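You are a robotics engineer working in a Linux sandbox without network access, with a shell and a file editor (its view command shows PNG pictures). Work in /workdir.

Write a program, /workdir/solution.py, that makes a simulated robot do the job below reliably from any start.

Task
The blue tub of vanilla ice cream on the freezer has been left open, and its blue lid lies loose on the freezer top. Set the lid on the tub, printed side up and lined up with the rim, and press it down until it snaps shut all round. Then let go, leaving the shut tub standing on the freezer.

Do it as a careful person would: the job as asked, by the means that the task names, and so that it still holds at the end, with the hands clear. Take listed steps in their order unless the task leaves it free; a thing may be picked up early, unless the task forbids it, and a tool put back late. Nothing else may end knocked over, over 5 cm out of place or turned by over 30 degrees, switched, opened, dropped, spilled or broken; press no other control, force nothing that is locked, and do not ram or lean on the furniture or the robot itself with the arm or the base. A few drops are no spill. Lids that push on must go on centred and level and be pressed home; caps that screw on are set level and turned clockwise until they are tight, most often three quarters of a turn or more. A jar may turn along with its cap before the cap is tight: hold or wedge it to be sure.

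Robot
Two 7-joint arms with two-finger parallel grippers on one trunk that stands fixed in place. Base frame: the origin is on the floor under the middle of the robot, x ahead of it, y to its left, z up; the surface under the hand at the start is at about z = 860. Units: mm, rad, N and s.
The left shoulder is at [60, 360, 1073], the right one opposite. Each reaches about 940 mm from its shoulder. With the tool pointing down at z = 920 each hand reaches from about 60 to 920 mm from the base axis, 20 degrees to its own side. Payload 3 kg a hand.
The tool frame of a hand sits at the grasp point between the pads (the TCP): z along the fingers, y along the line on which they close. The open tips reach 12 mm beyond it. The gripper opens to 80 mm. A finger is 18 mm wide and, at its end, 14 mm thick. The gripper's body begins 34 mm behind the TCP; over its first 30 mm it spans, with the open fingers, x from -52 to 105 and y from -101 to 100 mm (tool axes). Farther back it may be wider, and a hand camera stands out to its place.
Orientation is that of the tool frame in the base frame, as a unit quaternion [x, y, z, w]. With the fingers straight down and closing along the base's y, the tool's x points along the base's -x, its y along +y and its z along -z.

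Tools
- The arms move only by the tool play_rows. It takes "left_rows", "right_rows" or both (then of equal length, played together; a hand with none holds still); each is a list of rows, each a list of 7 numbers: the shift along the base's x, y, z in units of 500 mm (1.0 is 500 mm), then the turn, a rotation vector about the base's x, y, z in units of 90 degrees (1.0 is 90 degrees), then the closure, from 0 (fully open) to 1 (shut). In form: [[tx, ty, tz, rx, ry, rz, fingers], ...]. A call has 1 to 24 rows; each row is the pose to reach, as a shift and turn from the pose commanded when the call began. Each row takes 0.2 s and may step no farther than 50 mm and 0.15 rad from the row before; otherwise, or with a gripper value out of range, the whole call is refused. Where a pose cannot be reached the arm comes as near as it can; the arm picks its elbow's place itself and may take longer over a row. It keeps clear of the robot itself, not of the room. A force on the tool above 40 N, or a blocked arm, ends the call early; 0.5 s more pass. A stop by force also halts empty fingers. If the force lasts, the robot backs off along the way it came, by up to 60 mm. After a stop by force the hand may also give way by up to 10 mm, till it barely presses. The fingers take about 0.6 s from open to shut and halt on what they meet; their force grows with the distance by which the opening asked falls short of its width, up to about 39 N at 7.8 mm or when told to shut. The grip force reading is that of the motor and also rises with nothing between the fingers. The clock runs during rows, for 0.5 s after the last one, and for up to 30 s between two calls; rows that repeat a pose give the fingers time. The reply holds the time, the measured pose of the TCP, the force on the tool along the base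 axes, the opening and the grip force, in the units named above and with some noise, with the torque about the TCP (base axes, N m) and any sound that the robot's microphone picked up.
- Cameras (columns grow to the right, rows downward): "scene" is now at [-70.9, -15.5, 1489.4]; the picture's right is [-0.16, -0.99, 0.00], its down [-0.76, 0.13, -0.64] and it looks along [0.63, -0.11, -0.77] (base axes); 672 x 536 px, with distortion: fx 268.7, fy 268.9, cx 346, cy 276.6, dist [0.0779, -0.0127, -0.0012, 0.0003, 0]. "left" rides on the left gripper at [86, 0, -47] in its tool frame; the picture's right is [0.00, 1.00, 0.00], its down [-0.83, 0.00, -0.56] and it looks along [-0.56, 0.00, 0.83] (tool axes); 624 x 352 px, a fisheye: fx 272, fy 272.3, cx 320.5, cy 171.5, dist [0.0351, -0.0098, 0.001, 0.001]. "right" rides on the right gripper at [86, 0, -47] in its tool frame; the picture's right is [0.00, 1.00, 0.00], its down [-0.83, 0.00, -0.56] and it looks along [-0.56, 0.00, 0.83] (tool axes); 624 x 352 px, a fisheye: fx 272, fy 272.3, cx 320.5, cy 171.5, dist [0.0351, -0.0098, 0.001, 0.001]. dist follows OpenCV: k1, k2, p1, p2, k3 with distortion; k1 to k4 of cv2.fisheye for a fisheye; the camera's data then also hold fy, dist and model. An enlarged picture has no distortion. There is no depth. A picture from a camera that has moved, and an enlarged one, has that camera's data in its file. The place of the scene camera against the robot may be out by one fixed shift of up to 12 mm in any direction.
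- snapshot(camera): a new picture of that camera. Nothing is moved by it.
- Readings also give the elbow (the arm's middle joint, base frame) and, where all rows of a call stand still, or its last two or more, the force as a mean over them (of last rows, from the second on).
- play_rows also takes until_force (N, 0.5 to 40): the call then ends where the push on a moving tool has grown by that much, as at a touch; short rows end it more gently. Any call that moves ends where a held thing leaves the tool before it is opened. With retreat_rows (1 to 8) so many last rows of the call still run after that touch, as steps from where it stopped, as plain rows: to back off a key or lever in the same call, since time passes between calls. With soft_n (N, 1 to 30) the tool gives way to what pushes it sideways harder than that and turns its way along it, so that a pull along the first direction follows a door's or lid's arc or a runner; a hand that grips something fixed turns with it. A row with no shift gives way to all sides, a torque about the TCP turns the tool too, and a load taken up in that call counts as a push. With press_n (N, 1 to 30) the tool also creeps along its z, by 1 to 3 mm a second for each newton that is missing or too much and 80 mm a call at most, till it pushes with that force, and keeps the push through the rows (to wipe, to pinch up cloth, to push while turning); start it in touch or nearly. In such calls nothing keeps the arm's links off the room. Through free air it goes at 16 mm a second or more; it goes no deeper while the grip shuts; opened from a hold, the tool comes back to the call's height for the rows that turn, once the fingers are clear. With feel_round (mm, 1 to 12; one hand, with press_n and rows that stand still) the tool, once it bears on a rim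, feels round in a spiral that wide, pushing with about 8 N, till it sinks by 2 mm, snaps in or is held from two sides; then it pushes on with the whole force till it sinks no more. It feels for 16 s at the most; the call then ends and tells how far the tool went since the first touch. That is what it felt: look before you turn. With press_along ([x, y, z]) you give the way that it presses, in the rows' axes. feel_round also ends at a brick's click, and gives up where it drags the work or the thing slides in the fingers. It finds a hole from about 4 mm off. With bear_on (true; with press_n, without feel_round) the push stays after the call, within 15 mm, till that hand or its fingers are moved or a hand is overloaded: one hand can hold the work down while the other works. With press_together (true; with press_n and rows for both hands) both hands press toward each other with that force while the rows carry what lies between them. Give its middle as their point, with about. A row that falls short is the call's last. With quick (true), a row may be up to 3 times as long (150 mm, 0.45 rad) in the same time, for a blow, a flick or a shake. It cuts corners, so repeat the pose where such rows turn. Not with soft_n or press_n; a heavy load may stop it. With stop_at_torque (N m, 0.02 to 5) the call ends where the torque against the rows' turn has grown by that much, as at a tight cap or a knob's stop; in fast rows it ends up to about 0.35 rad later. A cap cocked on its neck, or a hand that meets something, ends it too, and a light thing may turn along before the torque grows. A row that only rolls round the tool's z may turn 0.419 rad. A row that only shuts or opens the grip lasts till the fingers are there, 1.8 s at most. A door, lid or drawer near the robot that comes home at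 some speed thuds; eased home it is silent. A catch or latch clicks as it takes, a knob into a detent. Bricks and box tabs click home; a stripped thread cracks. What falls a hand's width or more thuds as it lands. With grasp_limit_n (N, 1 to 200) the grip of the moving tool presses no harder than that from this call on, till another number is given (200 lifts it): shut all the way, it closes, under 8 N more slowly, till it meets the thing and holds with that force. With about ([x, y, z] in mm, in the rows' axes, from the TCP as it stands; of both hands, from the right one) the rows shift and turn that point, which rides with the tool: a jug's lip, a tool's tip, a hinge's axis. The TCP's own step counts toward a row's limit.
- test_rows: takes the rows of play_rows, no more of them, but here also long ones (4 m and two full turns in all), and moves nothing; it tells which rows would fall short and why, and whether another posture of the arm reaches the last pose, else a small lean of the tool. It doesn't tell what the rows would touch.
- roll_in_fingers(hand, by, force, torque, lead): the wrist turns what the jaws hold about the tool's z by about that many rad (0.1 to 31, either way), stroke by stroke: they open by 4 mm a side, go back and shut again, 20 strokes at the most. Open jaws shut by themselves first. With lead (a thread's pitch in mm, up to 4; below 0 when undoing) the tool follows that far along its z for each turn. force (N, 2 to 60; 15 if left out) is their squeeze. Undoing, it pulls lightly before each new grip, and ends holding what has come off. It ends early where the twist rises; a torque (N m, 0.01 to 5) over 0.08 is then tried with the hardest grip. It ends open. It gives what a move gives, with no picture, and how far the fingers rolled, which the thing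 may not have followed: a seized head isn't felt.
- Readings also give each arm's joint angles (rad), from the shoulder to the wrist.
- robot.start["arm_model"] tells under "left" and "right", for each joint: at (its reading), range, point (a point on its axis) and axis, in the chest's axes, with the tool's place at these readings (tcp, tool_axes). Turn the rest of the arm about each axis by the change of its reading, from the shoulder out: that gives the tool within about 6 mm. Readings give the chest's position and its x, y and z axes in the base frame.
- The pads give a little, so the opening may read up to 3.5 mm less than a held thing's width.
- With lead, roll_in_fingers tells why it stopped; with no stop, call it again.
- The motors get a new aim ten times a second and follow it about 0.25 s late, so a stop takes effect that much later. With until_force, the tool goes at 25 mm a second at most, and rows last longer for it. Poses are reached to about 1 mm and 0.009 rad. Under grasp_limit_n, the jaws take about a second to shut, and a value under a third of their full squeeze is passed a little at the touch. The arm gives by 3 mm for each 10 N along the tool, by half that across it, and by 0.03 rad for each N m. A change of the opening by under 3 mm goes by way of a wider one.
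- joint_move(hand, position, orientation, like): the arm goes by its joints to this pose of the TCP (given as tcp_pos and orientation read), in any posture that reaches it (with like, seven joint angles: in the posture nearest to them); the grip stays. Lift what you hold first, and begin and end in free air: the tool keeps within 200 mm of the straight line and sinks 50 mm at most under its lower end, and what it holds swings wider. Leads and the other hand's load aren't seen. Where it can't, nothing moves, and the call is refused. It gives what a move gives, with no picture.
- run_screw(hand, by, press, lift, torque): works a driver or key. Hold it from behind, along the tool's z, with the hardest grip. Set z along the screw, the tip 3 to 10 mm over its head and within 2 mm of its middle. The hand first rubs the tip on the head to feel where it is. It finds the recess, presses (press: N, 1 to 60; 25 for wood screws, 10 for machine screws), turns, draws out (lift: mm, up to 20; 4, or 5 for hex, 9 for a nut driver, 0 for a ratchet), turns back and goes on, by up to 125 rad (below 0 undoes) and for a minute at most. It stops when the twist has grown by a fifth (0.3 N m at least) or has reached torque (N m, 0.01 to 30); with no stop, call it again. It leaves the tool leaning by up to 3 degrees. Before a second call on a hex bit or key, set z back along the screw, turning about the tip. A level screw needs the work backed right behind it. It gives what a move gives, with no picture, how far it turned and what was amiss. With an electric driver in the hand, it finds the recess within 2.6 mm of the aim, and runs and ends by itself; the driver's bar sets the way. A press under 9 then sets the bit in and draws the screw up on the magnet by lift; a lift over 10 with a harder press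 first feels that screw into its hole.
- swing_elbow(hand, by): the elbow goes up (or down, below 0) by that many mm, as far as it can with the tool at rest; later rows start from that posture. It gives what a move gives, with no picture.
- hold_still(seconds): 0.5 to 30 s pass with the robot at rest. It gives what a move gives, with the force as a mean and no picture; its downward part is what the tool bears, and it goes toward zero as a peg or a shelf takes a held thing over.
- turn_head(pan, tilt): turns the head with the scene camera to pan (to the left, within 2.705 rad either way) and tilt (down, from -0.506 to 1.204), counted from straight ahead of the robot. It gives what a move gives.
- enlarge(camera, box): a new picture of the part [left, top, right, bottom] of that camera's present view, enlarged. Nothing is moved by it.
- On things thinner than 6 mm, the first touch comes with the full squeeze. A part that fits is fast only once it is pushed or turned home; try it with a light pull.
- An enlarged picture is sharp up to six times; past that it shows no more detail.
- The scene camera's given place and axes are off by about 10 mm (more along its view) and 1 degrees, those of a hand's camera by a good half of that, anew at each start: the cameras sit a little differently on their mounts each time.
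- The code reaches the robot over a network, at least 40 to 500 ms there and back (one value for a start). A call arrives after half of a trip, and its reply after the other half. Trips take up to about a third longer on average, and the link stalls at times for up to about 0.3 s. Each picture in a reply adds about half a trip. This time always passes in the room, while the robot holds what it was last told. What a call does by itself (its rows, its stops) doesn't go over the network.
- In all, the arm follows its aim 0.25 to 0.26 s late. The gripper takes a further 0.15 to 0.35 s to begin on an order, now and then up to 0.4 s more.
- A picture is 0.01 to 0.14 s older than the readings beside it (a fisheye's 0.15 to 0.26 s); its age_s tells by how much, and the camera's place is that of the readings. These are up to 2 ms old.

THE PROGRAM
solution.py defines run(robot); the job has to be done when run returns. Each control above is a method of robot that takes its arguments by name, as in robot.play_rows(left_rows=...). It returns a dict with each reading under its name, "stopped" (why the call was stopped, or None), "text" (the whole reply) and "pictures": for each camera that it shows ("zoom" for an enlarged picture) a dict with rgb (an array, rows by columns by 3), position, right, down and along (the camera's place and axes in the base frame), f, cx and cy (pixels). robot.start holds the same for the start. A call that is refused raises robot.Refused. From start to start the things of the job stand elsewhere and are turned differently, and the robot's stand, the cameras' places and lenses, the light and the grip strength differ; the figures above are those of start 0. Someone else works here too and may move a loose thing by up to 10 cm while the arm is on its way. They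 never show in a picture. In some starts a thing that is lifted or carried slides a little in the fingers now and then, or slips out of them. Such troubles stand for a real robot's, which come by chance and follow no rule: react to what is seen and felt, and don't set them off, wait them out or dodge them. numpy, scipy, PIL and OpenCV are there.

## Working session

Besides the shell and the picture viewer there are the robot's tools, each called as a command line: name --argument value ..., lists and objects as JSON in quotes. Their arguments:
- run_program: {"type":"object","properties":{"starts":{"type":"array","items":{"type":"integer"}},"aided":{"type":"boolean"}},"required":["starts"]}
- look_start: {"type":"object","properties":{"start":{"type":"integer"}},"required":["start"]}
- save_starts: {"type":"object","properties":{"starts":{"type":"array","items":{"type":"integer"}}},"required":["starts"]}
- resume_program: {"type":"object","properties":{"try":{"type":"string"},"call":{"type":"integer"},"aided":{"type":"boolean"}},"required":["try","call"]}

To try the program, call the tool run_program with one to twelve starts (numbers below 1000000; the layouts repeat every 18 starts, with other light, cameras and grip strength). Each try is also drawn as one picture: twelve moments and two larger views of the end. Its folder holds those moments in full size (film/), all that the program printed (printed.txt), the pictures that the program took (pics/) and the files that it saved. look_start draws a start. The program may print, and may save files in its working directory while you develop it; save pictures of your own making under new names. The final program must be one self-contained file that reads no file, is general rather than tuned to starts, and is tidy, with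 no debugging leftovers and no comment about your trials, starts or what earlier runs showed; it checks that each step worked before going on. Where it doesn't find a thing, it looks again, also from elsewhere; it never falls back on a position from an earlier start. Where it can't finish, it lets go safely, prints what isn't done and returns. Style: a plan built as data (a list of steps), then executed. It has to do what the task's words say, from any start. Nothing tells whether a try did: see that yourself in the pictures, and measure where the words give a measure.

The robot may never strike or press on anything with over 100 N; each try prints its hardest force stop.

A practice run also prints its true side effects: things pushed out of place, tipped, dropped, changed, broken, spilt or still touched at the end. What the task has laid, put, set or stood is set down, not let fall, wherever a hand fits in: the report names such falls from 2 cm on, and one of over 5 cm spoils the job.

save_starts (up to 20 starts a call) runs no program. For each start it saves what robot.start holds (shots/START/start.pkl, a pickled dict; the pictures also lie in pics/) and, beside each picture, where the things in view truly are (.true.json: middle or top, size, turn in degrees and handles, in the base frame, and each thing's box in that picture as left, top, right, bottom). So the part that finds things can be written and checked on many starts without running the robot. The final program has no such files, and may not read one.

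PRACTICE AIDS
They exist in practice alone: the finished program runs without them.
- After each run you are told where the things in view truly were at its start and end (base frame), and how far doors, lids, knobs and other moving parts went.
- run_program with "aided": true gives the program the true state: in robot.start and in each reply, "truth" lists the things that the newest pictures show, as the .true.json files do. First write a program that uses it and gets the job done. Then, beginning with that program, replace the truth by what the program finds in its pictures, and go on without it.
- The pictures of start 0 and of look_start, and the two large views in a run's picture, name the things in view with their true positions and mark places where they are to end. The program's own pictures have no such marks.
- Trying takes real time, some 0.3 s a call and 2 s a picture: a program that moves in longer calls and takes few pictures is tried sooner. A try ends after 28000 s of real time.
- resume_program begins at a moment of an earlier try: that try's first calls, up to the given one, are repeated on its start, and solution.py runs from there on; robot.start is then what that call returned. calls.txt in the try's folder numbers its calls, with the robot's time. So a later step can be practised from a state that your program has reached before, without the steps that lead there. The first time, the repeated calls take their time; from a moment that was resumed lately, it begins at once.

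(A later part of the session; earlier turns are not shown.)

```bash
cd /workdir && wc -l dev/main.py dev/debug.py && sed -n 1,420p dev/main.py
```

```text
 1013 dev/main.py
   72 dev/debug.py
 1085 total
"""Set the loose lid on the ice cream tub and press it shut.

The lid is wider than a gripper opens. It is therefore nudged to a place where both hands have room,
clamped between their fingertips, carried to the tub and pressed home. PLAN, at the end, lists the steps.

Units: mm, rad, N, in the base frame.
The pose of a thing is (x, y, z of its underside, yaw of its long axis).
The pose of a hand is (x, y, z of the front edge of its fingertips, yaw that it faces, lean that way).
"""
from collections import namedtuple
from contextlib import contextmanager, suppress
from heapq import heappop, heappush
from itertools import count, product

import cv2
import numpy as np
from scipy.ndimage import gaussian_filter1d
from scipy.optimize import least_squares
from scipy.spatial.transform import Rotation

rad = np.radians
UP = np.array([0., 0., 1.])

# The things. An outline is a rounded rectangle: half length, half width, height over the underside.
Ring = namedtuple('Ring', 'a b z')
ROUNDNESS = 3.92
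LID_FOOT, LID_TOP = Ring(85., 57.3, 0.), Ring(85., 58.3, 8.4)
ICE_CREAM, RIM_INSIDE, RIM = Ring(75.84, 51.89, 59.7), Ring(78.95, 53.69, 89.), Ring(81.5, 56.3, 89.)
WALL_FOOT, WALL_TOP = Ring(71.6, 47.7, 6.), Ring(78.7, 54.7, 71.)
RINGS = {'lid': (LID_FOOT, LID_TOP), 'tub': (ICE_CREAM, RIM_INSIDE)}
LID_THICKNESS = 9.4
SHUT_HEIGHT = 94.2
SEAT_HEIGHT = SHUT_HEIGHT - LID_THICKNESS
NOMINAL_SURFACE = 860.
HANDLE_HEIGHT = 42.

# The robot.
HANDS = ('left', 'right')
SIDE = {'left': 1, 'right': -1}
PARK = {hand: np.array([450., 330. * SIDE[hand], 1140., 0., 0.]) for hand in HANDS}
PARK_JOINTS = [0., -.6, 0., 2.4, 0., 1.3, 0.]
TIP = np.array([-9., 0., 12.4])
CAMERA = np.array([86., 0., -47.])
FINGER_WIDTH = 18.
FINGER_POINTS = [(x, s * y, z) for x in (-9, 9) for s in (-1, 1) for y, z in ((44, 12.4), (64, -15))]
BODY_POINTS = ([(x, y, -34) for x in (-33, 33) for y in range(-104, 105, 26)]
               + [(x, y, z) for x, z in ((-52, -45), (68, -30), (105, -30)) for y in (-20, 20)])
HULL = np.array(FINGER_POINTS + BODY_POINTS, float) - TIP
ARM_LENGTH, WRIST_HEIGHT, WRIST_OFFSET = 719., 210., 88.
WRIST_TWIST = rad(-195), rad(105)
WRIST_GIVE = .03
ARMS_CROSSING = rad(68)

# The way of working. Heights are those of the fingertips over the surface.
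OPENING = 60.
SPREAD, PINCHED = 1 - OPENING / 80, 1.
LEANS = rad([12, 22, 32])
PUSH_HEIGHT, GRIP_HEIGHT, TRAVEL_HEIGHT, LOOK_HEIGHT, CHECK_HEIGHT = 5., 6.3, 140., 170., 200.
TOUCH_GAP, OPEN_GAP = 1.4, 9.
SQUEEZE, CORNER_TURN = 12., rad(2.5)
PRESS, HARD_PRESS = 8., 11.
PRESS_POINTS = (0, 0), (58, 34), (0, 38), (-58, 34), (-58, -34), (0, -38), (58, -34)
SEAT_TOLERANCE = 1.5
LEAST_LIKENESS = .7
LEAST_MARGIN, AMPLE_MARGIN, PUSH_TOLL = 4., 20., 6.
MAX_SETBACKS = 12


class Setback(Exception):
    """A step did not work. The job goes on at the step `resume`, or else at the step's own fallback."""

    def __init__(self, why, resume=None):
        super().__init__(why)
        self.resume = resume


# ---------------------------------------------------------------- geometry

def heading(yaw):
    yaw = np.asarray(yaw, float)
    return np.stack([np.cos(yaw), np.sin(yaw), 0 * yaw], -1)


def unit(vector):
    return vector / np.linalg.norm(vector)


def wrap(angle, period=2 * np.pi):
    return (angle + period / 2) % period - period / 2


def turned(points, yaw):
    return points[..., :1] * heading(yaw) + points[..., 1:2] * heading(yaw + np.pi / 2) + points[..., 2:3] * UP


def place(pose, points):
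    return pose[..., :3] + turned(points, pose[..., 3])


def local(pose, points):
    return turned(points - pose[..., :3], -pose[..., 3])


def at_height(pose, z):
    pose = np.array(pose, float)
    pose[..., 2] = z
    return pose


def apart(one, other):
    """The farthest that a point of a thing's outline lies from its place in the other pose."""
    return np.hypot(*(one - other)[:2]) + LID_TOP.a * abs(wrap(one[3] - other[3], np.pi))


def level(points, ring):
    """1 on the ring, less inside, more outside."""
    return (np.abs(points[..., 0] / ring.a) ** ROUNDNESS + np.abs(points[..., 1] / ring.b) ** ROUNDNESS) ** (1 / ROUNDNESS)


def outline(ring, number=120):
    points = heading(np.linspace(0, 2 * np.pi, number, endpoint=False)) * [ring.a, ring.b, 0]
    return points / level(points, ring)[:, None] + ring.z * UP


def tool_axes(pose):
    ahead, lean = heading(pose[..., 3]), pose[..., 4:5]
    return np.stack([-np.cos(lean) * ahead - np.sin(lean) * UP, heading(pose[..., 3] + np.pi / 2),
                     np.sin(lean) * ahead - np.cos(lean) * UP], -2)


def tool_frame(pose):
    axes = tool_axes(pose)
    return pose[:3] - TIP @ axes, Rotation.from_matrix(axes.T)


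def hand_pose(tip, yaw, lean=0.):
    return np.stack(np.broadcast_arrays(tip[..., 0], tip[..., 1], tip[..., 2], yaw, lean), -1)


def viewpoint(target, yaw, lean, distance, sideways=0.):
    """A hand pose whose camera has the target in the free part of its picture."""
    pose, slant = np.array([0., 0., 0., yaw, lean]), rad(24) + lean
    eye = target - distance * (np.sin(slant) * heading(yaw) - np.cos(slant) * UP) + sideways * heading(yaw + np.pi / 2)
    return hand_pose(eye + (TIP - CAMERA) @ tool_axes(pose), yaw, lean)


class Contact:
    """The two spread fingertips of a hand on the lid's edge, at the side or corner that faces `normal`."""

    def __init__(self, normal):
        self.normal = normal
        edge = at_height(outline(LID_TOP, 2400), 0)
        edge = edge[np.argsort(-edge @ heading(normal))]
        across = edge @ heading(normal + np.pi / 2)
        across = across[:np.argmax(np.maximum.accumulate(across) - np.minimum.accumulate(across) >= OPENING) + 1]
        self.middle = (edge[np.argmin(across)] + edge[np.argmax(across)]) / 2


class Grip(Contact):
    """The lid between two hands at opposite contacts.

    The closer that brings the hands, the less may the arms cross when upright, and the more they lean when free to."""

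    def __init__(self, normal, crossing, leans):
        super().__init__(rad(normal))
        self.crossing, self.leans = rad(crossing), leans
        self.bearing = np.arctan2(self.middle[1], self.middle[0])

    def clamp(self, lid, gap, leans=(LEANS[0], LEANS[0])):
        """The poses of both hands, each `gap` short of the lid."""
        out = turned(self.middle + gap * heading(self.normal), lid[..., 3])
        middle, yaw = lid[..., :3] + GRIP_HEIGHT * UP, lid[..., 3] + self.normal
        return {'left': hand_pose(middle + out, yaw - np.pi, leans[0]), 'right': hand_pose(middle - out, yaw, leans[1])}

    def crossed(self, lid):
        """How far the hands are from standing side by side."""
        square = np.arctan2(lid[..., 1], lid[..., 0]) + np.pi / 2
        return np.maximum(*(np.abs(lid[..., 3] + angle - square) for angle in (self.normal, self.bearing)))

    def uncrossed(self, lid):
        """The same pose of the lid, given half turns till this contact lies on the robot's left."""
        lid = np.array(lid, float)
        square = np.arctan2(lid[..., 1], lid[..., 0]) + np.pi / 2 - self.bearing
        lid[..., 3] = square + wrap(lid[..., 3] - square, np.pi)
        return lid


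# ---------------------------------------------------------------- vision

Edges = namedtuple('Edges', 'view index points pixels normals')
Sighting = namedtuple('Sighting', 'pose support')


class View:
    """A picture of a hand camera. `mount` is that camera's correction: a turn (0.01 rad), then a shift."""

    def __init__(self, picture, mount):
        self.picture, self.mount = picture, mount
        rgb = cv2.GaussianBlur(picture['rgb'].astype(np.float32), (0, 0), .6)
        light = rgb.sum(2)
        self.tint = np.log(((rgb[..., 0] + rgb[..., 1]) / 2 + 6) / (rgb[..., 2] + 6))
        self.tint -= np.median(self.tint[light >= min(150, np.median(light))])
        self.shade = np.log(light + 18)
        self.tint[light < 12] = self.shade[light < 12] = np.nan
        self.axes = np.array([picture['right'], picture['down'], picture['along']])

    def eye(self):
        return self.picture['position'] + self.mount[3:] @ self.axes

    def project(self, points):
        picture = self.picture
        ray = (points - self.eye()) @ (cv2.Rodrigues(self.mount[:3] / 100)[0] @ self.axes).T
        off_axis = np.hypot(ray[..., 0], ray[..., 1]) + 1e-9
        angle = np.arctan2(off_axis, ray[..., 2])
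        scale = angle * np.polyval([*picture['dist'][::-1], 1], angle ** 2) / off_axis
        return ray[..., :2] * scale[..., None] * [picture['f'], picture['fy']] + [picture['cx'], picture['cy']]


def sample(layer, pixels):
    return cv2.remap(layer, np.clip(pixels, -9, 9999).astype(np.float32), None, cv2.INTER_LINEAR, borderValue=np.nan)


def grid(xs, ys):
    return np.stack(np.meshgrid(xs, ys, [0.], indexing='ij'), -1)[:, :, 0]


def blobs(view, kind, z, number=2, cell=4.):
    """Rough poses of what has the colour and size of the lid, or of the ice cream in the tub."""
    ring = LID_TOP if kind == 'lid' else ICE_CREAM
    area = grid(np.arange(250, 1100, cell), np.arange(-700, 700, cell))
    tint = np.nan_to_num(sample(view.tint, view.project(area + (z + ring.z) * UP)))
    mask = (tint < -.4 if kind == 'lid' else (tint > .17) & (tint < .65)).astype(np.float32)
    patch, yaws, scores = grid(*[cell * np.arange(-28, 29)] * 2), rad(np.arange(0, 180, 10)), []
    for yaw in yaws:
        size = level(turned(patch, -yaw), ring)
        inside, outside = (size < .95) & (size > (.7 if kind == 'lid' else 0)), (size > 1.07) & (size < 1.3)
        scores.append(cv2.filter2D(mask, -1, inside / inside.sum() - outside / outside.sum()))
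    scores = np.array(scores)
    for _ in range(number):
        turn, i, j = np.unravel_index(np.argmax(scores), scores.shape)
        if scores[turn, i, j] < .25:
            return
        yield np.r_[area[i, j, :2], z, yaws[turn]]
        scores[:, max(i - 15, 0):i + 16, max(j - 15, 0):j + 16] = 0


def find_edges(view, kind, pose, reach):
    """The colour edges within `reach` pixels of the thing's outline as it would look at this pose."""
    eye, steps, found = local(pose, view.eye()), np.arange(-reach - 4, reach + 4.01, .25), []
    for ring, other in (RINGS[kind], RINGS[kind][::-1]):
        points = outline(ring)
        behind = level(eye + (points - eye) * (eye[2] - other.z) / (eye[2] - ring.z), other)
        pixels = view.project(place(pose, points))
        normals = (np.roll(pixels, -1, 0) - np.roll(pixels, 1, 0))[:, ::-1] * [1, -1]
        normals *= np.sum(normals * (view.project(place(pose, points * [1.01, 1.01, 1])) - pixels), 1)[:, None]
        normals /= np.linalg.norm(normals, axis=1)[:, None] + 1e-12
        profile = sample(view.tint, pixels[:, None] + normals[:, None] * steps[:, None]) * (-1 if kind == 'lid' else 1)
        good = np.isfinite(profile).all(1)
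        profile = np.nan_to_num(profile)
        fall = -gaussian_filter1d(profile, 3, axis=1, order=1)
        row, peak = np.arange(len(points)), np.argmax(fall[:, 16:-16], 1) + 16
        before, top, after = (fall[row, peak + k] for k in (-1, 0, 1))
        inside, outside = profile[row, peak - 10], profile[row, peak + 10]
        good &= (top > before) & (top > after)
        if kind == 'lid':
            good &= (behind > 1.003) & (inside - outside > .3) & (outside < .35)
        else:
            good &= (behind < .98) & (inside - outside > .1) & (outside > -.12) & (inside > .2)
        offset = steps[peak[good]] + .125 * (before - after)[good] / (before - 2 * top + after)[good]
        found.append((row[good], points[good], pixels[good] + normals[good] * offset[:, None], normals[good]))
    return Edges(view, *map(np.concatenate, zip(*found)))


def misfit(edges, pose):
    return np.sum((edges.view.project(place(pose, edges.points)) - edges.pixels) * edges.normals, 1)


def fit(views, kind, guess, reaches=(18, 8, 3), slack=.01):
    """Fits the outline to the pictures, z to within about `slack`. Support is the share of it that was seen."""
    pose = guess
    for reach in reaches:
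        edges = [find_edges(view, kind, pose, reach) for view in views]
        if sum(len(e.index) for e in edges) < 15:
            return Sighting(guess, 0.)
        pose = least_squares(lambda p: np.concatenate([misfit(e, p) for e in edges] + [(p[2:3] - guess[2]) / slack]),
                             pose, loss='soft_l1', f_scale=reach / 6, x_scale=[1, 1, min(slack, 1), .01]).x
    seen = np.concatenate([e.index[np.abs(misfit(e, pose)) < 1.2] for e in edges])
    return Sighting(pose, len(set(seen)) / 120)


def detect(views, kind, heights, slack=.01, needed=.6):
    """The pose of the lid or the tub at one of these heights, wherever the pictures show it, or None."""
    sightings = [fit(views, kind, guess, slack=slack) for view, z in product(views, heights) for guess in blobs(view, kind, z)]
    best = max(sightings, key=lambda s: s.support, default=Sighting(None, 0.))
    return best.pose if best.support >= needed else None


def likeness(before, now, tub):
    """How alike two pictures show the wall of a tub at this pose: near 1 if it has stayed there."""
    wall = np.linspace(outline(WALL_FOOT), outline(WALL_TOP), 14)
    outward = np.cross(np.gradient(wall, axis=1), UP)
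    sight = local(tub, now.eye()) - wall
    facing = np.sum(outward * sight, -1) > .25 * np.linalg.norm(outward, axis=-1) * np.linalg.norm(sight, axis=-1)
    points = place(tub, wall[facing])[None]
    values = np.array([[sample(layer, view.project(points))[0] for layer in (view.tint, view.shade)] for view in (before, now)])
    values = values[..., np.isfinite(values).all((0, 1))]
    return np.corrcoef((values - values.mean(-1, keepdims=True)).reshape(2, -1))[0, 1]


def adjust(sightings, things, mounts):
    """Fits the camera mounts (in place), the things' poses and the surface height to all sightings at once."""
    def unpack(x):
        mounts['left'][:], mounts['right'][:] = x[:6], x[6:12]
        return {'lid': np.insert(x[12:15], 2, x[18]), 'tub': np.insert(x[15:18], 2, x[18])}

    def residuals(x):
        poses = unpack(x)
        return np.concatenate([misfit(e, poses[kind]) for kind, e in edges] + [x[:12] * .03, (x[18:] - NOMINAL_SURFACE) / 10])

    x = np.r_[mounts['left'], mounts['right'], np.delete(things['lid'], 2), np.delete(things['tub'], 2), NOMINAL_SURFACE]
    edges = [(kind, find_edges(view, kind, np.r_[pose[:3], things[kind][3] + wrap(pose[3] - things[kind][3], np.pi)], 3))
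             for view, kind, pose in sightings]
    for scale in (2, .5, .3):
        x = least_squares(residuals, x, loss='soft_l1', f_scale=scale, x_scale='jac', max_nfev=40).x
        things = unpack(x)
        edges = [(kind, find_edges(view, kind, things[kind], 3)) for view, kind, _ in sightings]
    return things


def find_ledge(views, middle):
    """The flat strip that the things are on, between the nearest long straight line on either side of `middle`.

    Returns a pose on its front edge that faces inward and its depth, or None."""
    xs, ys = np.arange(-340., 340., 2.), np.arange(-440., 441., 10.)
    area = grid(xs, ys) + middle
    slopes = [np.abs(np.gradient(sample(view.shade, view.project(area)), axis=0)) for view in views]
    slope = np.ma.median(np.ma.masked_invalid(slopes), axis=0).filled(0)
    yaws = rad(np.arange(-25, 25.1, .5))
    lines = [np.median([np.interp(xs - y * np.tan(yaw), xs, column) for y, column in zip(ys, slope.T)], axis=0) for yaw in yaws]
    best = np.argmax(np.max(lines, axis=1))
    marked = xs[lines[best] > .03]
    front, back = marked[marked < -30], marked[marked > -30]
    if not len(front) or not len(back):
        return None
    return np.r_[middle + [front.max(), 0, 0], yaws[best]], (back.min() - front.max()) * np.cos(yaws[best])


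# ---------------------------------------------------------------- planning

GRIPS = [Grip(0, 68, LEANS), Grip(45, 62, LEANS), Grip(-45, 62, LEANS), Grip(90, 42, LEANS[1:])]
Push = namedtuple('Push', 'hand path away lid margin')
# Pushes that the lid follows steadily: the side pushed and the slant of the lid's way (degrees), then
# for each 100 mm of that way the lid's turn (degrees) and the fingertips' slip along the side (mm).
STEADY_PUSHES = ((0, 0, 0, 0), (0, 15, 0, 0),
                 (45, -30, 0, 0), (45, -15, 0, 0), (45, 0, -14, 0), (45, 15, -28, 0),
                 (90, 0, 0, 0), (90, 0, 14, 0), (90, 0, 28, 0), (90, 7, 0, 13), (90, 4, -25, 19))


def push_patterns():
    """All steady pushes in the lid's frame: along each the lid's poses and the contact's middle, then its normal."""
    mirrored = {((side + sign * normal) % 360, *(sign * value for value in rest))
                for normal, *rest in STEADY_PUSHES for side in (0, 180) for sign in (1, -1)}
    lengths, patterns = np.arange(0., 151., 15.), []
    for normal, slant, bend, slip in sorted(mirrored):
        turn = rad(bend) * lengths / 100
        shift = heading(rad(normal + 180 + slant) + turn / 2) * (lengths * np.sinc(turn / 2 / np.pi))[:, None]
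        middles = Contact(rad(normal)).middle + np.outer(slip * lengths / 100, heading(rad(normal - 90)))
        patterns.append((np.c_[shift, turn], middles, rad(normal)))
    return [np.array(part) for part in zip(*patterns)]


class Planner:
    """Knows where the arms reach and where the hands have room. All margins are in mm; above 0 is possible."""

    def __init__(self, start):
        self.shoulder = {hand: np.add(start['chest position'], start['arm_model'][hand]['point'][0]) for hand in HANDS}
        self.patterns = push_patterns()
        self.surface, self.failed = NOMINAL_SURFACE, []
        self.tub = self.grips = self.ledge = self.depth = self.home = None

    def reach(self, hand, pose):
        axes = tool_axes(pose)
        arm = pose[..., :3] - (TIP + WRIST_HEIGHT * UP) @ axes - self.shoulder[hand]
        along = np.sum(arm * axes[..., 2, :], -1)
        stretch = np.hypot(np.sqrt(np.sum(arm ** 2, -1) - along ** 2) - WRIST_OFFSET, along)
        twist = SIDE[hand] * (pose[..., 3] - np.arctan2(arm[..., 1], arm[..., 0]))
        margins = [ARM_LENGTH - 8 - stretch, 200 * (twist - WRIST_TWIST[0]), 200 * (WRIST_TWIST[1] - twist)]
        margins += [np.linalg.norm((pose - bad) * [1, 1, 0, 180, 180], axis=-1) - 15 for which, bad in self.failed if which == hand]
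        return np.min(margins, axis=0)

    @contextmanager
    def attempt(self, goals):
        """If the work at these hand poses fails, later plans keep away from them."""
        try:
            yield
        except Setback:
            self.failed += goals.items()
            raise

    def from_tub(self, points):
        points = local(self.tub, points)
        return np.hypot(points[..., 0], points[..., 1]) * (1 - 1 / np.maximum(level(points, RIM), 1e-6))

    def clearance(self, pose):
        """Of a hand near the surface: from the tub, and from handles that may stand behind the ledge."""
        points = pose[..., None, :3] + HULL @ tool_axes(pose)
        body = local(self.ledge, points[..., len(FINGER_POINTS):, :])
        handles = np.where(body[..., 2] < HANDLE_HEIGHT, self.depth + 25 - body[..., 0], np.inf)
        return np.minimum(self.from_tub(points).min(-1) - 4, handles.min(-1))

    def room(self, lid):
        """Of the lid: from the ledge's front, from its back, from straying sideways, and from the tub."""
        edge, middle = place(lid[..., None, :], outline(LID_TOP, 16)), local(self.ledge, lid[..., :3])
        return np.stack([middle[..., 0] - 75, self.depth - 8 - local(self.ledge, edge)[..., 0].max(-1),
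                         150 - np.abs(middle[..., 1] - local(self.ledge, self.home[:3])[1]), self.from_tub(edge).min(-1) - 15], -1)

    def at_ledge(self, grip, lid):
        """The margin for clamping the lid on the surface and lifting it."""
        lid = grip.uncrossed(lid)
        margins = [200 * (grip.crossing - grip.crossed(lid))]
```

```bash
cd /workdir && sed -n 420,800p dev/main.py
```

```text
        margins = [200 * (grip.crossing - grip.crossed(lid))]
        for hand, pose in grip.clamp(lid, OPEN_GAP).items():
            margins += [self.clearance(pose), self.reach(hand, pose), self.reach(hand, at_height(pose, self.surface + TRAVEL_HEIGHT))]
        return np.min(margins, axis=0)

    def at_tub(self, grip):
        """The margin for setting the lid on the tub, and the least lean of each hand that gives it ample reach."""
        lid = grip.uncrossed(self.tub)
        margins, leans = [200 * (ARMS_CROSSING - grip.crossed(lid))], []
        for hand, poses in grip.clamp(lid, OPEN_GAP, (grip.leans, grip.leans)).items():
            reach = np.minimum(*(self.reach(hand, at_height(poses, self.surface + z)) for z in (SEAT_HEIGHT, LOOK_HEIGHT)))
            choice = np.argmax(np.minimum(reach, 15))
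            margins.append(reach[choice])
            leans.append(grip.leans[choice])
        return min(margins), np.array(leans)

    def fingertip_on(self, points):
        """The hand that reaches these points with the least lean, and its poses with pinched fingertips on them."""
        options = []
        for hand, lean in product(HANDS, (0., *LEANS)):
            yaw = np.arctan2(*(points[0] - self.shoulder[hand])[1::-1])
            poses = hand_pose(points + FINGER_WIDTH * (heading(yaw) / 2 + np.sin(lean) * UP), yaw, lean)
            reach = self.reach(hand, at_height(poses, self.surface + TRAVEL_HEIGHT)).min()
            options.append((min(reach, 5), -lean, reach, hand, poses))
        return max(options, key=lambda option: option[:3])[3:]

    def set_tub(self, tub):
        """Notes the grips that can set the lid on the tub, but for those that are much tighter than the best."""
        self.tub = tub
        margins = [self.at_tub(grip)[0] for grip in GRIPS]
        self.grips = [grip for grip, margin in zip(GRIPS, margins) if margin > max(0, min(max(margins), 15) - 5)]

    def readiness(self, lid):
        """The margin, up to an ample one, that the best of those grips has for taking the lid."""
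        return np.minimum(np.max([self.at_ledge(grip, lid) for grip in self.grips or GRIPS], axis=0), AMPLE_MARGIN)

    def pushes(self, lid):
        """The pushes that can be made from here, each with the hand and the way round that suit it best."""
        moves, middles, normals = self.patterns
        lids = np.concatenate([place(lid, moves[..., :3]), lid[3] + moves[..., 3:]], -1)
        normals = lids[..., 3] + normals[:, None]
        tips, outward = place(lids, middles) + PUSH_HEIGHT * UP, heading(normals)
        allowed = np.all(self.room(lids) >= np.minimum(self.room(lid) - 1, 0), -1)
        options = []
        for backward in (False, True):
            paths = hand_pose(tips + outward * (TOUCH_GAP + backward * FINGER_WIDTH), normals + (0 if backward else np.pi))
            standoff = paths + np.pad(outward, ((0, 0), (0, 0), (0, 2))) * (OPEN_GAP - TOUCH_GAP)
            clear = np.where(allowed, self.clearance(standoff), -1)
            for hand in HANDS:
                natural = SIDE[hand] * rad(-70)
                unwind = np.zeros_like(paths)
                unwind[..., 3] = natural + wrap(paths[:, :1, 3] - natural) - paths[:, :1, 3]
                reach = self.reach(hand, at_height(standoff + unwind, self.surface + TRAVEL_HEIGHT))
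                margin = np.minimum.accumulate(np.minimum(clear, reach), axis=1)
                options.append((hand, paths + unwind, margin))
        margins = np.array([margin for _, _, margin in options])
        choice, margin = np.argmax(np.minimum(margins, 40) + np.array([0, 3, 0, 3])[:, None, None], 0), margins.max(0)
        return [Push(options[choice[i, k]][0], options[choice[i, k]][1][i, :k + 1], outward[i, [0, k]], lids[i, k], margin[i, k])
                for i, k in zip(*np.nonzero(margin > 3)) if k > 0]

    def next_push(self, lid):
        """The first push of the best series that makes room for a grip, or None if no series is worth making."""
        def merit(lids):
            margin = self.readiness(lids)
            return np.where(margin > LEAST_MARGIN, margin, -np.inf)

        queue, order, visited, best, choice = [(0., 0, lid, None)], count(1), set(), merit(lid), None
        while queue and (np.isinf(best) or len(visited) < 150 and AMPLE_MARGIN - queue[0][0] - PUSH_TOLL > best):
            spent, _, pose, first = heappop(queue)
            cell = tuple(np.round([pose[0] / 20, pose[1] / 20, wrap(pose[3], np.pi) / .2]))
            if cell in visited:
                continue
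            visited.add(cell)
            pushes = self.pushes(pose)
            for push, gain in zip(pushes, merit(np.reshape([push.lid for push in pushes], (-1, 4)))):
                cost = spent + PUSH_TOLL + .3 * len(push.path) + .4 * max(0, 15 - push.margin)
                if gain - cost > best:
                    best, choice = gain - cost, first or push
                heappush(queue, (cost, next(order), push.lid, first or push))
        return choice

    def resting_place(self, grip):
        """Where to lay the lid down from this grip, best so that a grip fit for the tub can take it again."""
        spots = place(self.ledge, grid(np.arange(80, self.depth - 60, 15), local(self.ledge, self.home[:3])[1] + np.arange(-140, 141, 20)))
        lids = np.array([[*spot, yaw] for spot in spots.reshape(-1, 3) for yaw in rad(np.arange(0, 180, 10))])
        margin = np.minimum(self.at_ledge(grip, lids), self.room(lids).min(-1) + 10)
        score = 10 * np.minimum(margin, 10) + np.maximum(self.readiness(lids), -80)
        return grip.uncrossed(lids[np.argmax(score)])


# ---------------------------------------------------------------- arms

class Arms:
    """Moves the hands through poses and keeps what was commanded, measured and heard."""

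    def __init__(self, robot):
        self.robot, self.reply = robot, robot.start
        self.pose = {hand: np.zeros(5) for hand in HANDS}
        self.aim, self.closure, self.snapped = {}, dict.fromkeys(HANDS, SPREAD), False
        for hand in HANDS:
            self.adopt(hand)

    def measured(self, hand):
        axes = Rotation.from_quat(self.reply[hand + '_orientation']).as_matrix().T
        yaw = self.pose[hand][3] + wrap(np.arctan2(-axes[1, 0], axes[1, 1]) - self.pose[hand][3])
        return np.r_[self.reply[hand + '_tcp_pos'] + TIP @ axes, yaw, np.arcsin(-axes[0, 2])]

    def force(self, hand):
        return np.array(self.reply.get(hand + '_mean force', self.reply[hand + '_contact_force']))

    def adopt(self, hand):
        """Counts the next move from the measured pose, which takes out what the hand is off by."""
        self.pose[hand] = self.measured(hand)
        self.aim[hand] = np.array(self.reply[hand + '_tcp_pos']), Rotation.from_quat(self.reply[hand + '_orientation'])

    def rows(self, hand, poses):
        position, orientation = self.aim[hand]
        return [[*(p - position) / 500, *(r * orientation.inv()).as_rotvec() / (np.pi / 2), self.closure[hand]]
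                for p, r in map(tool_frame, poses)]

    def play(self, path, until_force=None, press_n=None):
        """Plays a list of {hand: pose}. Returns whether the rows were ended by `until_force`."""
        options = {name: value for name, value in (('until_force', until_force), ('press_n', press_n)) if value}
        for first in range(0, len(path), 22):
            part = path[first:first + 22]
            rows = {hand + '_rows': self.rows(hand, [poses[hand] for poses in part]) for hand in part[0]}
            self.reply = self.robot.play_rows(**rows, **options)
            self.snapped |= any('heard' in line and 'snap' in line for line in self.reply['text'].splitlines())
            if self.reply['stopped'] or 'out of reach' in self.reply['text']:
                for hand in part[0]:
                    self.adopt(hand)
                if until_force and 'as was asked' in (self.reply['stopped'] or ''):
                    return True
                raise Setback(self.reply['stopped'] or 'a pose is out of reach')
            for hand, pose in part[-1].items():
                self.pose[hand], self.aim[hand] = pose, tool_frame(pose)
            if any(np.linalg.norm((self.measured(hand) - pose)[:3]) > 15 for hand, pose in part[-1].items()):
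                raise Setback('a hand is held back')
        return False

    def move(self, goals, step=45., hold=0, until_force=None):
        if not goals:
            return False
        ways = {hand: goal - self.pose[hand] for hand, goal in goals.items()}
        rows = int(max(np.ceil(max(np.linalg.norm(way[:3]) / step, np.abs(way[3:]).sum() / .11, 1)) for way in ways.values()))
        return self.play([{hand: self.pose[hand] + way * min(k / rows, 1) for hand, way in ways.items()}
                          for k in range(1, rows + hold + 1)], until_force)

    def rest(self):
        self.reply = self.robot.hold_still(seconds=.7)

    def settle(self, goals):
        for hand in goals:
            self.adopt(hand)
        self.move(goals, step=8.)

    def rise(self, z):
        self.move({hand: at_height(pose, z) for hand, pose in self.pose.items() if pose[2] < z - 3}, step=30.)

    def wound(self, hand):
        """How far the upper arm has turned about itself. That builds up over many moves and costs reach."""
        return abs(self.reply[hand + '_joint angles'][2])

    def park(self, hands):
        self.move({hand: PARK[hand] for hand in hands if not np.allclose(self.pose[hand], PARK[hand])})
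        for hand in hands:
            if self.wound(hand) > .25:
                position, orientation = self.aim[hand]
                self.reply = self.robot.joint_move(hand=hand, position=position.tolist(),
                                                   orientation=orientation.as_quat().tolist(), like=PARK_JOINTS)
                if self.reply['stopped']:
                    self.adopt(hand)
                    raise Setback(self.reply['stopped'])

    def travel(self, goals, z):
        """Goes to poses high up, by way of height z. Two hands set out from their parking places; an idle one stays there."""
        self.rise(z)
        self.park([hand for hand in HANDS if list(goals) != [hand] or self.wound(hand) > 1.2])
        if len(goals) > 1:
            self.move({hand: np.r_[(goal[:3] + PARK[hand][:3]) / 2, goal[3:]] for hand, goal in goals.items()})
        self.move(goals)


class Hold:
    """The lid clamped between the hands. Its pose follows from where the fingertips are measured to be."""

    def __init__(self, arms, grip):
        self.arms, self.grip = arms, grip
        self.offset, self.rise_at_rest = np.zeros(4), 0.

    def poses(self):
        return np.array([self.arms.pose[hand] for hand in HANDS])

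    def span(self):
        return (self.arms.measured('left') - self.arms.measured('right'))[:3]

    def between(self):
        mean = sum(map(self.arms.measured, HANDS)) / 2
        return np.r_[mean[:3], mean[3] + np.pi / 2 - self.grip.normal]

    def squeeze(self):
        return (self.arms.force('left') - self.arms.force('right')) @ unit(self.span()) / 2

    def lid(self):
        between = self.between()
        return np.r_[place(between, self.offset[:3]), between[3] + self.offset[3]]

    def imbalance(self):
        """The torque that arises where only one fingertip of each hand bears. The lid would then roll out of the hold."""
        return (self.arms.reply['left_torque'][2] - self.arms.reply['right_torque'][2]) / 2

    def changed(self, wider, higher=0., turn=0.):
        """The commanded poses with this change for the left hand and its opposite for the right."""
        change = np.r_[wider * unit(self.span()[:2]), higher, turn, 0]
        return self.poses() + [change, -change]

    def corrected(self, higher=0.):
        return self.changed(np.clip((self.squeeze() - SQUEEZE) / 4, -2, 1), higher, WRIST_GIVE * self.imbalance())

    def close(self, lid):
        """Squeezes. Returns whether the lid is between the fingertips as expected.

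        Held by its corners it centres itself and turns a little; held by its sides it stays where it was along them."""
        self.arms.move(self.grip.clamp(lid, TOUCH_GAP, self.poses()[:, 4]), step=2.)
        for _ in range(9):
            self.arms.move(dict(zip(HANDS, self.corrected())), hold=2)
            if abs(self.squeeze() - SQUEEZE) < 1.5 and abs(self.imbalance()) < .08:
                break
        else:
            return False
        seen, across = local(self.between(), lid[:3]), heading(self.grip.normal + np.pi / 2)
        corner = np.sin(2 * self.grip.normal)
        self.offset = np.r_[across * (across @ seen) * (1 - abs(corner)) + seen[2] * UP, -CORNER_TURN * corner]
        self.rise_at_rest = self.span()[2]
        slack = np.hypot(*self.span()[:2]) / 2 - np.linalg.norm(self.grip.middle) - TOUCH_GAP
        return abs(slack) < 2

    def open(self):
        self.arms.move(dict(zip(HANDS, self.changed(OPEN_GAP + 5))), step=2.)

    def shift(self, target, leans=None, step=15.):
        """One move of the lid toward the target that also levels it and restores the squeeze."""
        poses, way = self.corrected((self.rise_at_rest - self.span()[2]) / 2), target - self.lid()
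        lean = np.zeros(2) if leans is None else leans - poses[:, 4]
        middle, half = poses[:, :3].mean(0), (poses[0] - poses[1])[:3] / 2
        rows = int(np.linalg.norm(way[:3]) / step + abs(way[3]) / .08 + np.abs(lean).max() / .06) + 1
        path = [hand_pose(middle + share * way[:3] + turned(np.array([half, -half]), share * way[3]),
                          poses[:, 3] + share * way[3], poses[:, 4] + share * lean)
                for share in np.minimum(np.arange(1, rows + 3) / rows, 1)]
        self.arms.play([dict(zip(HANDS, pair)) for pair in path])

    def carry(self, target, leans=None, exact=False):
        """Takes the lid to the target in stages. Returns whether it is still held."""
        start, first_leans = self.lid(), self.poses()[:, 4]
        stages = int(np.linalg.norm((target - start)[:3]) / 150 + abs((target - start)[3]) / .6) + 1
        for share in np.arange(1, stages + 1) / stages:
            self.shift(start + share * (target - start), None if leans is None else first_leans + share * (leans - first_leans))
            if self.squeeze() < 1.5:
                return False
        for _ in range(4 if exact else 0):
            if apart(self.lid(), target) > .35 or abs(self.span()[2] - self.rise_at_rest) > .8:
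                self.shift(target)
        return True


# ---------------------------------------------------------------- the job

class Job:
    """What is known so far, and the steps. Each step checks its outcome and raises a Setback if that is wrong."""

    def __init__(self, robot):
        self.robot, self.arms, self.planner = robot, Arms(robot), Planner(robot.start)
        self.mounts = {hand: np.zeros(6) for hand in HANDS}
        self.things, self.sightings, self.tub_views = {}, [], []
        self.grip, self.hold, self.lifted, self.press_depth = None, None, False, PRESS

    @property
    def surface(self):
        return self.planner.surface

    def note(self, kind, pose):
        self.things[kind] = pose
        if kind == 'tub':
            self.planner.set_tub(pose)

    def travel(self, goals):
        self.arms.travel(goals, self.surface + TRAVEL_HEIGHT)

    def view(self, hand):
        return View(self.robot.snapshot(camera=hand)['pictures'][hand], self.mounts[hand])

    def views(self, hands=HANDS):
        """Fresh pictures. A picture is older than the pose that comes with it, so the arms first come to rest."""
        self.arms.rest()
        return [self.view(hand) for hand in hands]

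    def lookouts(self, target):
        """Poses to look from: round the target if there is one, then all along the freezer top."""
        def round_about(point, distance, turns):
            first = 'left' if point[1] > 0 else 'right'
            for hand, turn in product(sorted(HANDS, key=lambda hand: hand != first), turns):
                pose = viewpoint(point, -SIDE[hand] * rad(turn), rad(10), distance)
                if self.planner.reach(hand, pose) > 0:
                    yield hand, pose

        if target is not None:
            yield from round_about(target[:3] + 30 * UP, 280, (0, 75))
        for y in (-150, 150, -400, 400):
            yield from round_about(np.array([680., y, self.surface]), 380, (0,))

    def look_for(self, kinds, slack=.01):
        """Looks from one place after another till all the kinds have been seen, or the lid is seen on the tub."""
        missing = list(kinds)
        heights = {'tub': [self.surface], 'lid': [self.surface] + [self.surface + RIM.z - 2] * self.lifted}
        while missing:
            wanted = missing[0]
            for hand, pose in self.lookouts(self.things.get(wanted)):
                self.travel({hand: pose})
                views = self.views([hand])
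                for kind in list(missing):
                    found = detect(views, kind, heights[kind], slack)
                    if found is not None:
                        self.note(kind, found)
                        missing.remove(kind)
                        if kind == 'lid' and self.on_rim():
                            return
                if wanted not in missing:
                    break
            else:
                raise Setback(f'the {wanted} was not found')

    def on_rim(self):
        return self.things['lid'][2] > self.surface + RIM.z / 2

    def touch(self, hand, pose, clear, below):
        """Lowers the hand from `clear` over the pose to at most `below` under it. Returns the height of a touch."""
        self.arms.move({hand: at_height(pose, pose[2] + clear)}, step=30.)
        if self.arms.move({hand: at_height(pose, pose[2] - below)}, step=1., until_force=2.5):
            return self.arms.measured(hand)[2]
        return None

    def carry(self, target, leans=None, exact=False):
        if not self.hold.carry(target, leans, exact):
            self.hold = None
            raise Setback('the lid has left the fingers', 'make room')

    def release(self):
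        hold, self.hold = self.hold, None
        self.note('lid', hold.lid())
        hold.open()
        self.arms.rise(self.surface + TRAVEL_HEIGHT)

    def let_go(self):
        """Lays a held lid down on the ledge: right below, if it has only just left it."""
        if not self.hold:
            return
        spot, high = at_height(self.hold.lid(), self.surface), self.surface + TRAVEL_HEIGHT - GRIP_HEIGHT
        if apart(spot, self.things['lid']) > 10 or self.on_rim():
            spot = self.planner.resting_place(self.grip)
            self.carry(at_height(self.hold.lid(), high))
            self.carry(at_height(spot, high), LEANS[[0, 0]])
        self.carry(spot + [0, 0, 8, 0])
        self.hold.shift(spot, step=1.5)
        self.release()

    # The steps.

    def find_things(self):
        self.things = {}
        if self.arms.reply is self.robot.start:
            for hand, kind in product(HANDS, RINGS):
                found = detect([View(self.robot.start['pictures'][hand], self.mounts[hand])], kind, [self.surface], 20., .5)
                if found is not None:
                    self.note(kind, found)
        self.look_for([kind for kind in RINGS if kind not in self.things], 20.)

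    def calibrate(self):
        """Both cameras look at the things from several sides; their mounts are fitted so that all views agree."""
        targets = {'tub': self.things['tub'][:3] + 70 * UP, 'lid': self.things['lid'][:3] + 30 * UP}
        self.sightings = []
        for hand, own, other in (('left', 'tub', 'lid'), ('right', 'lid', 'tub')):
```

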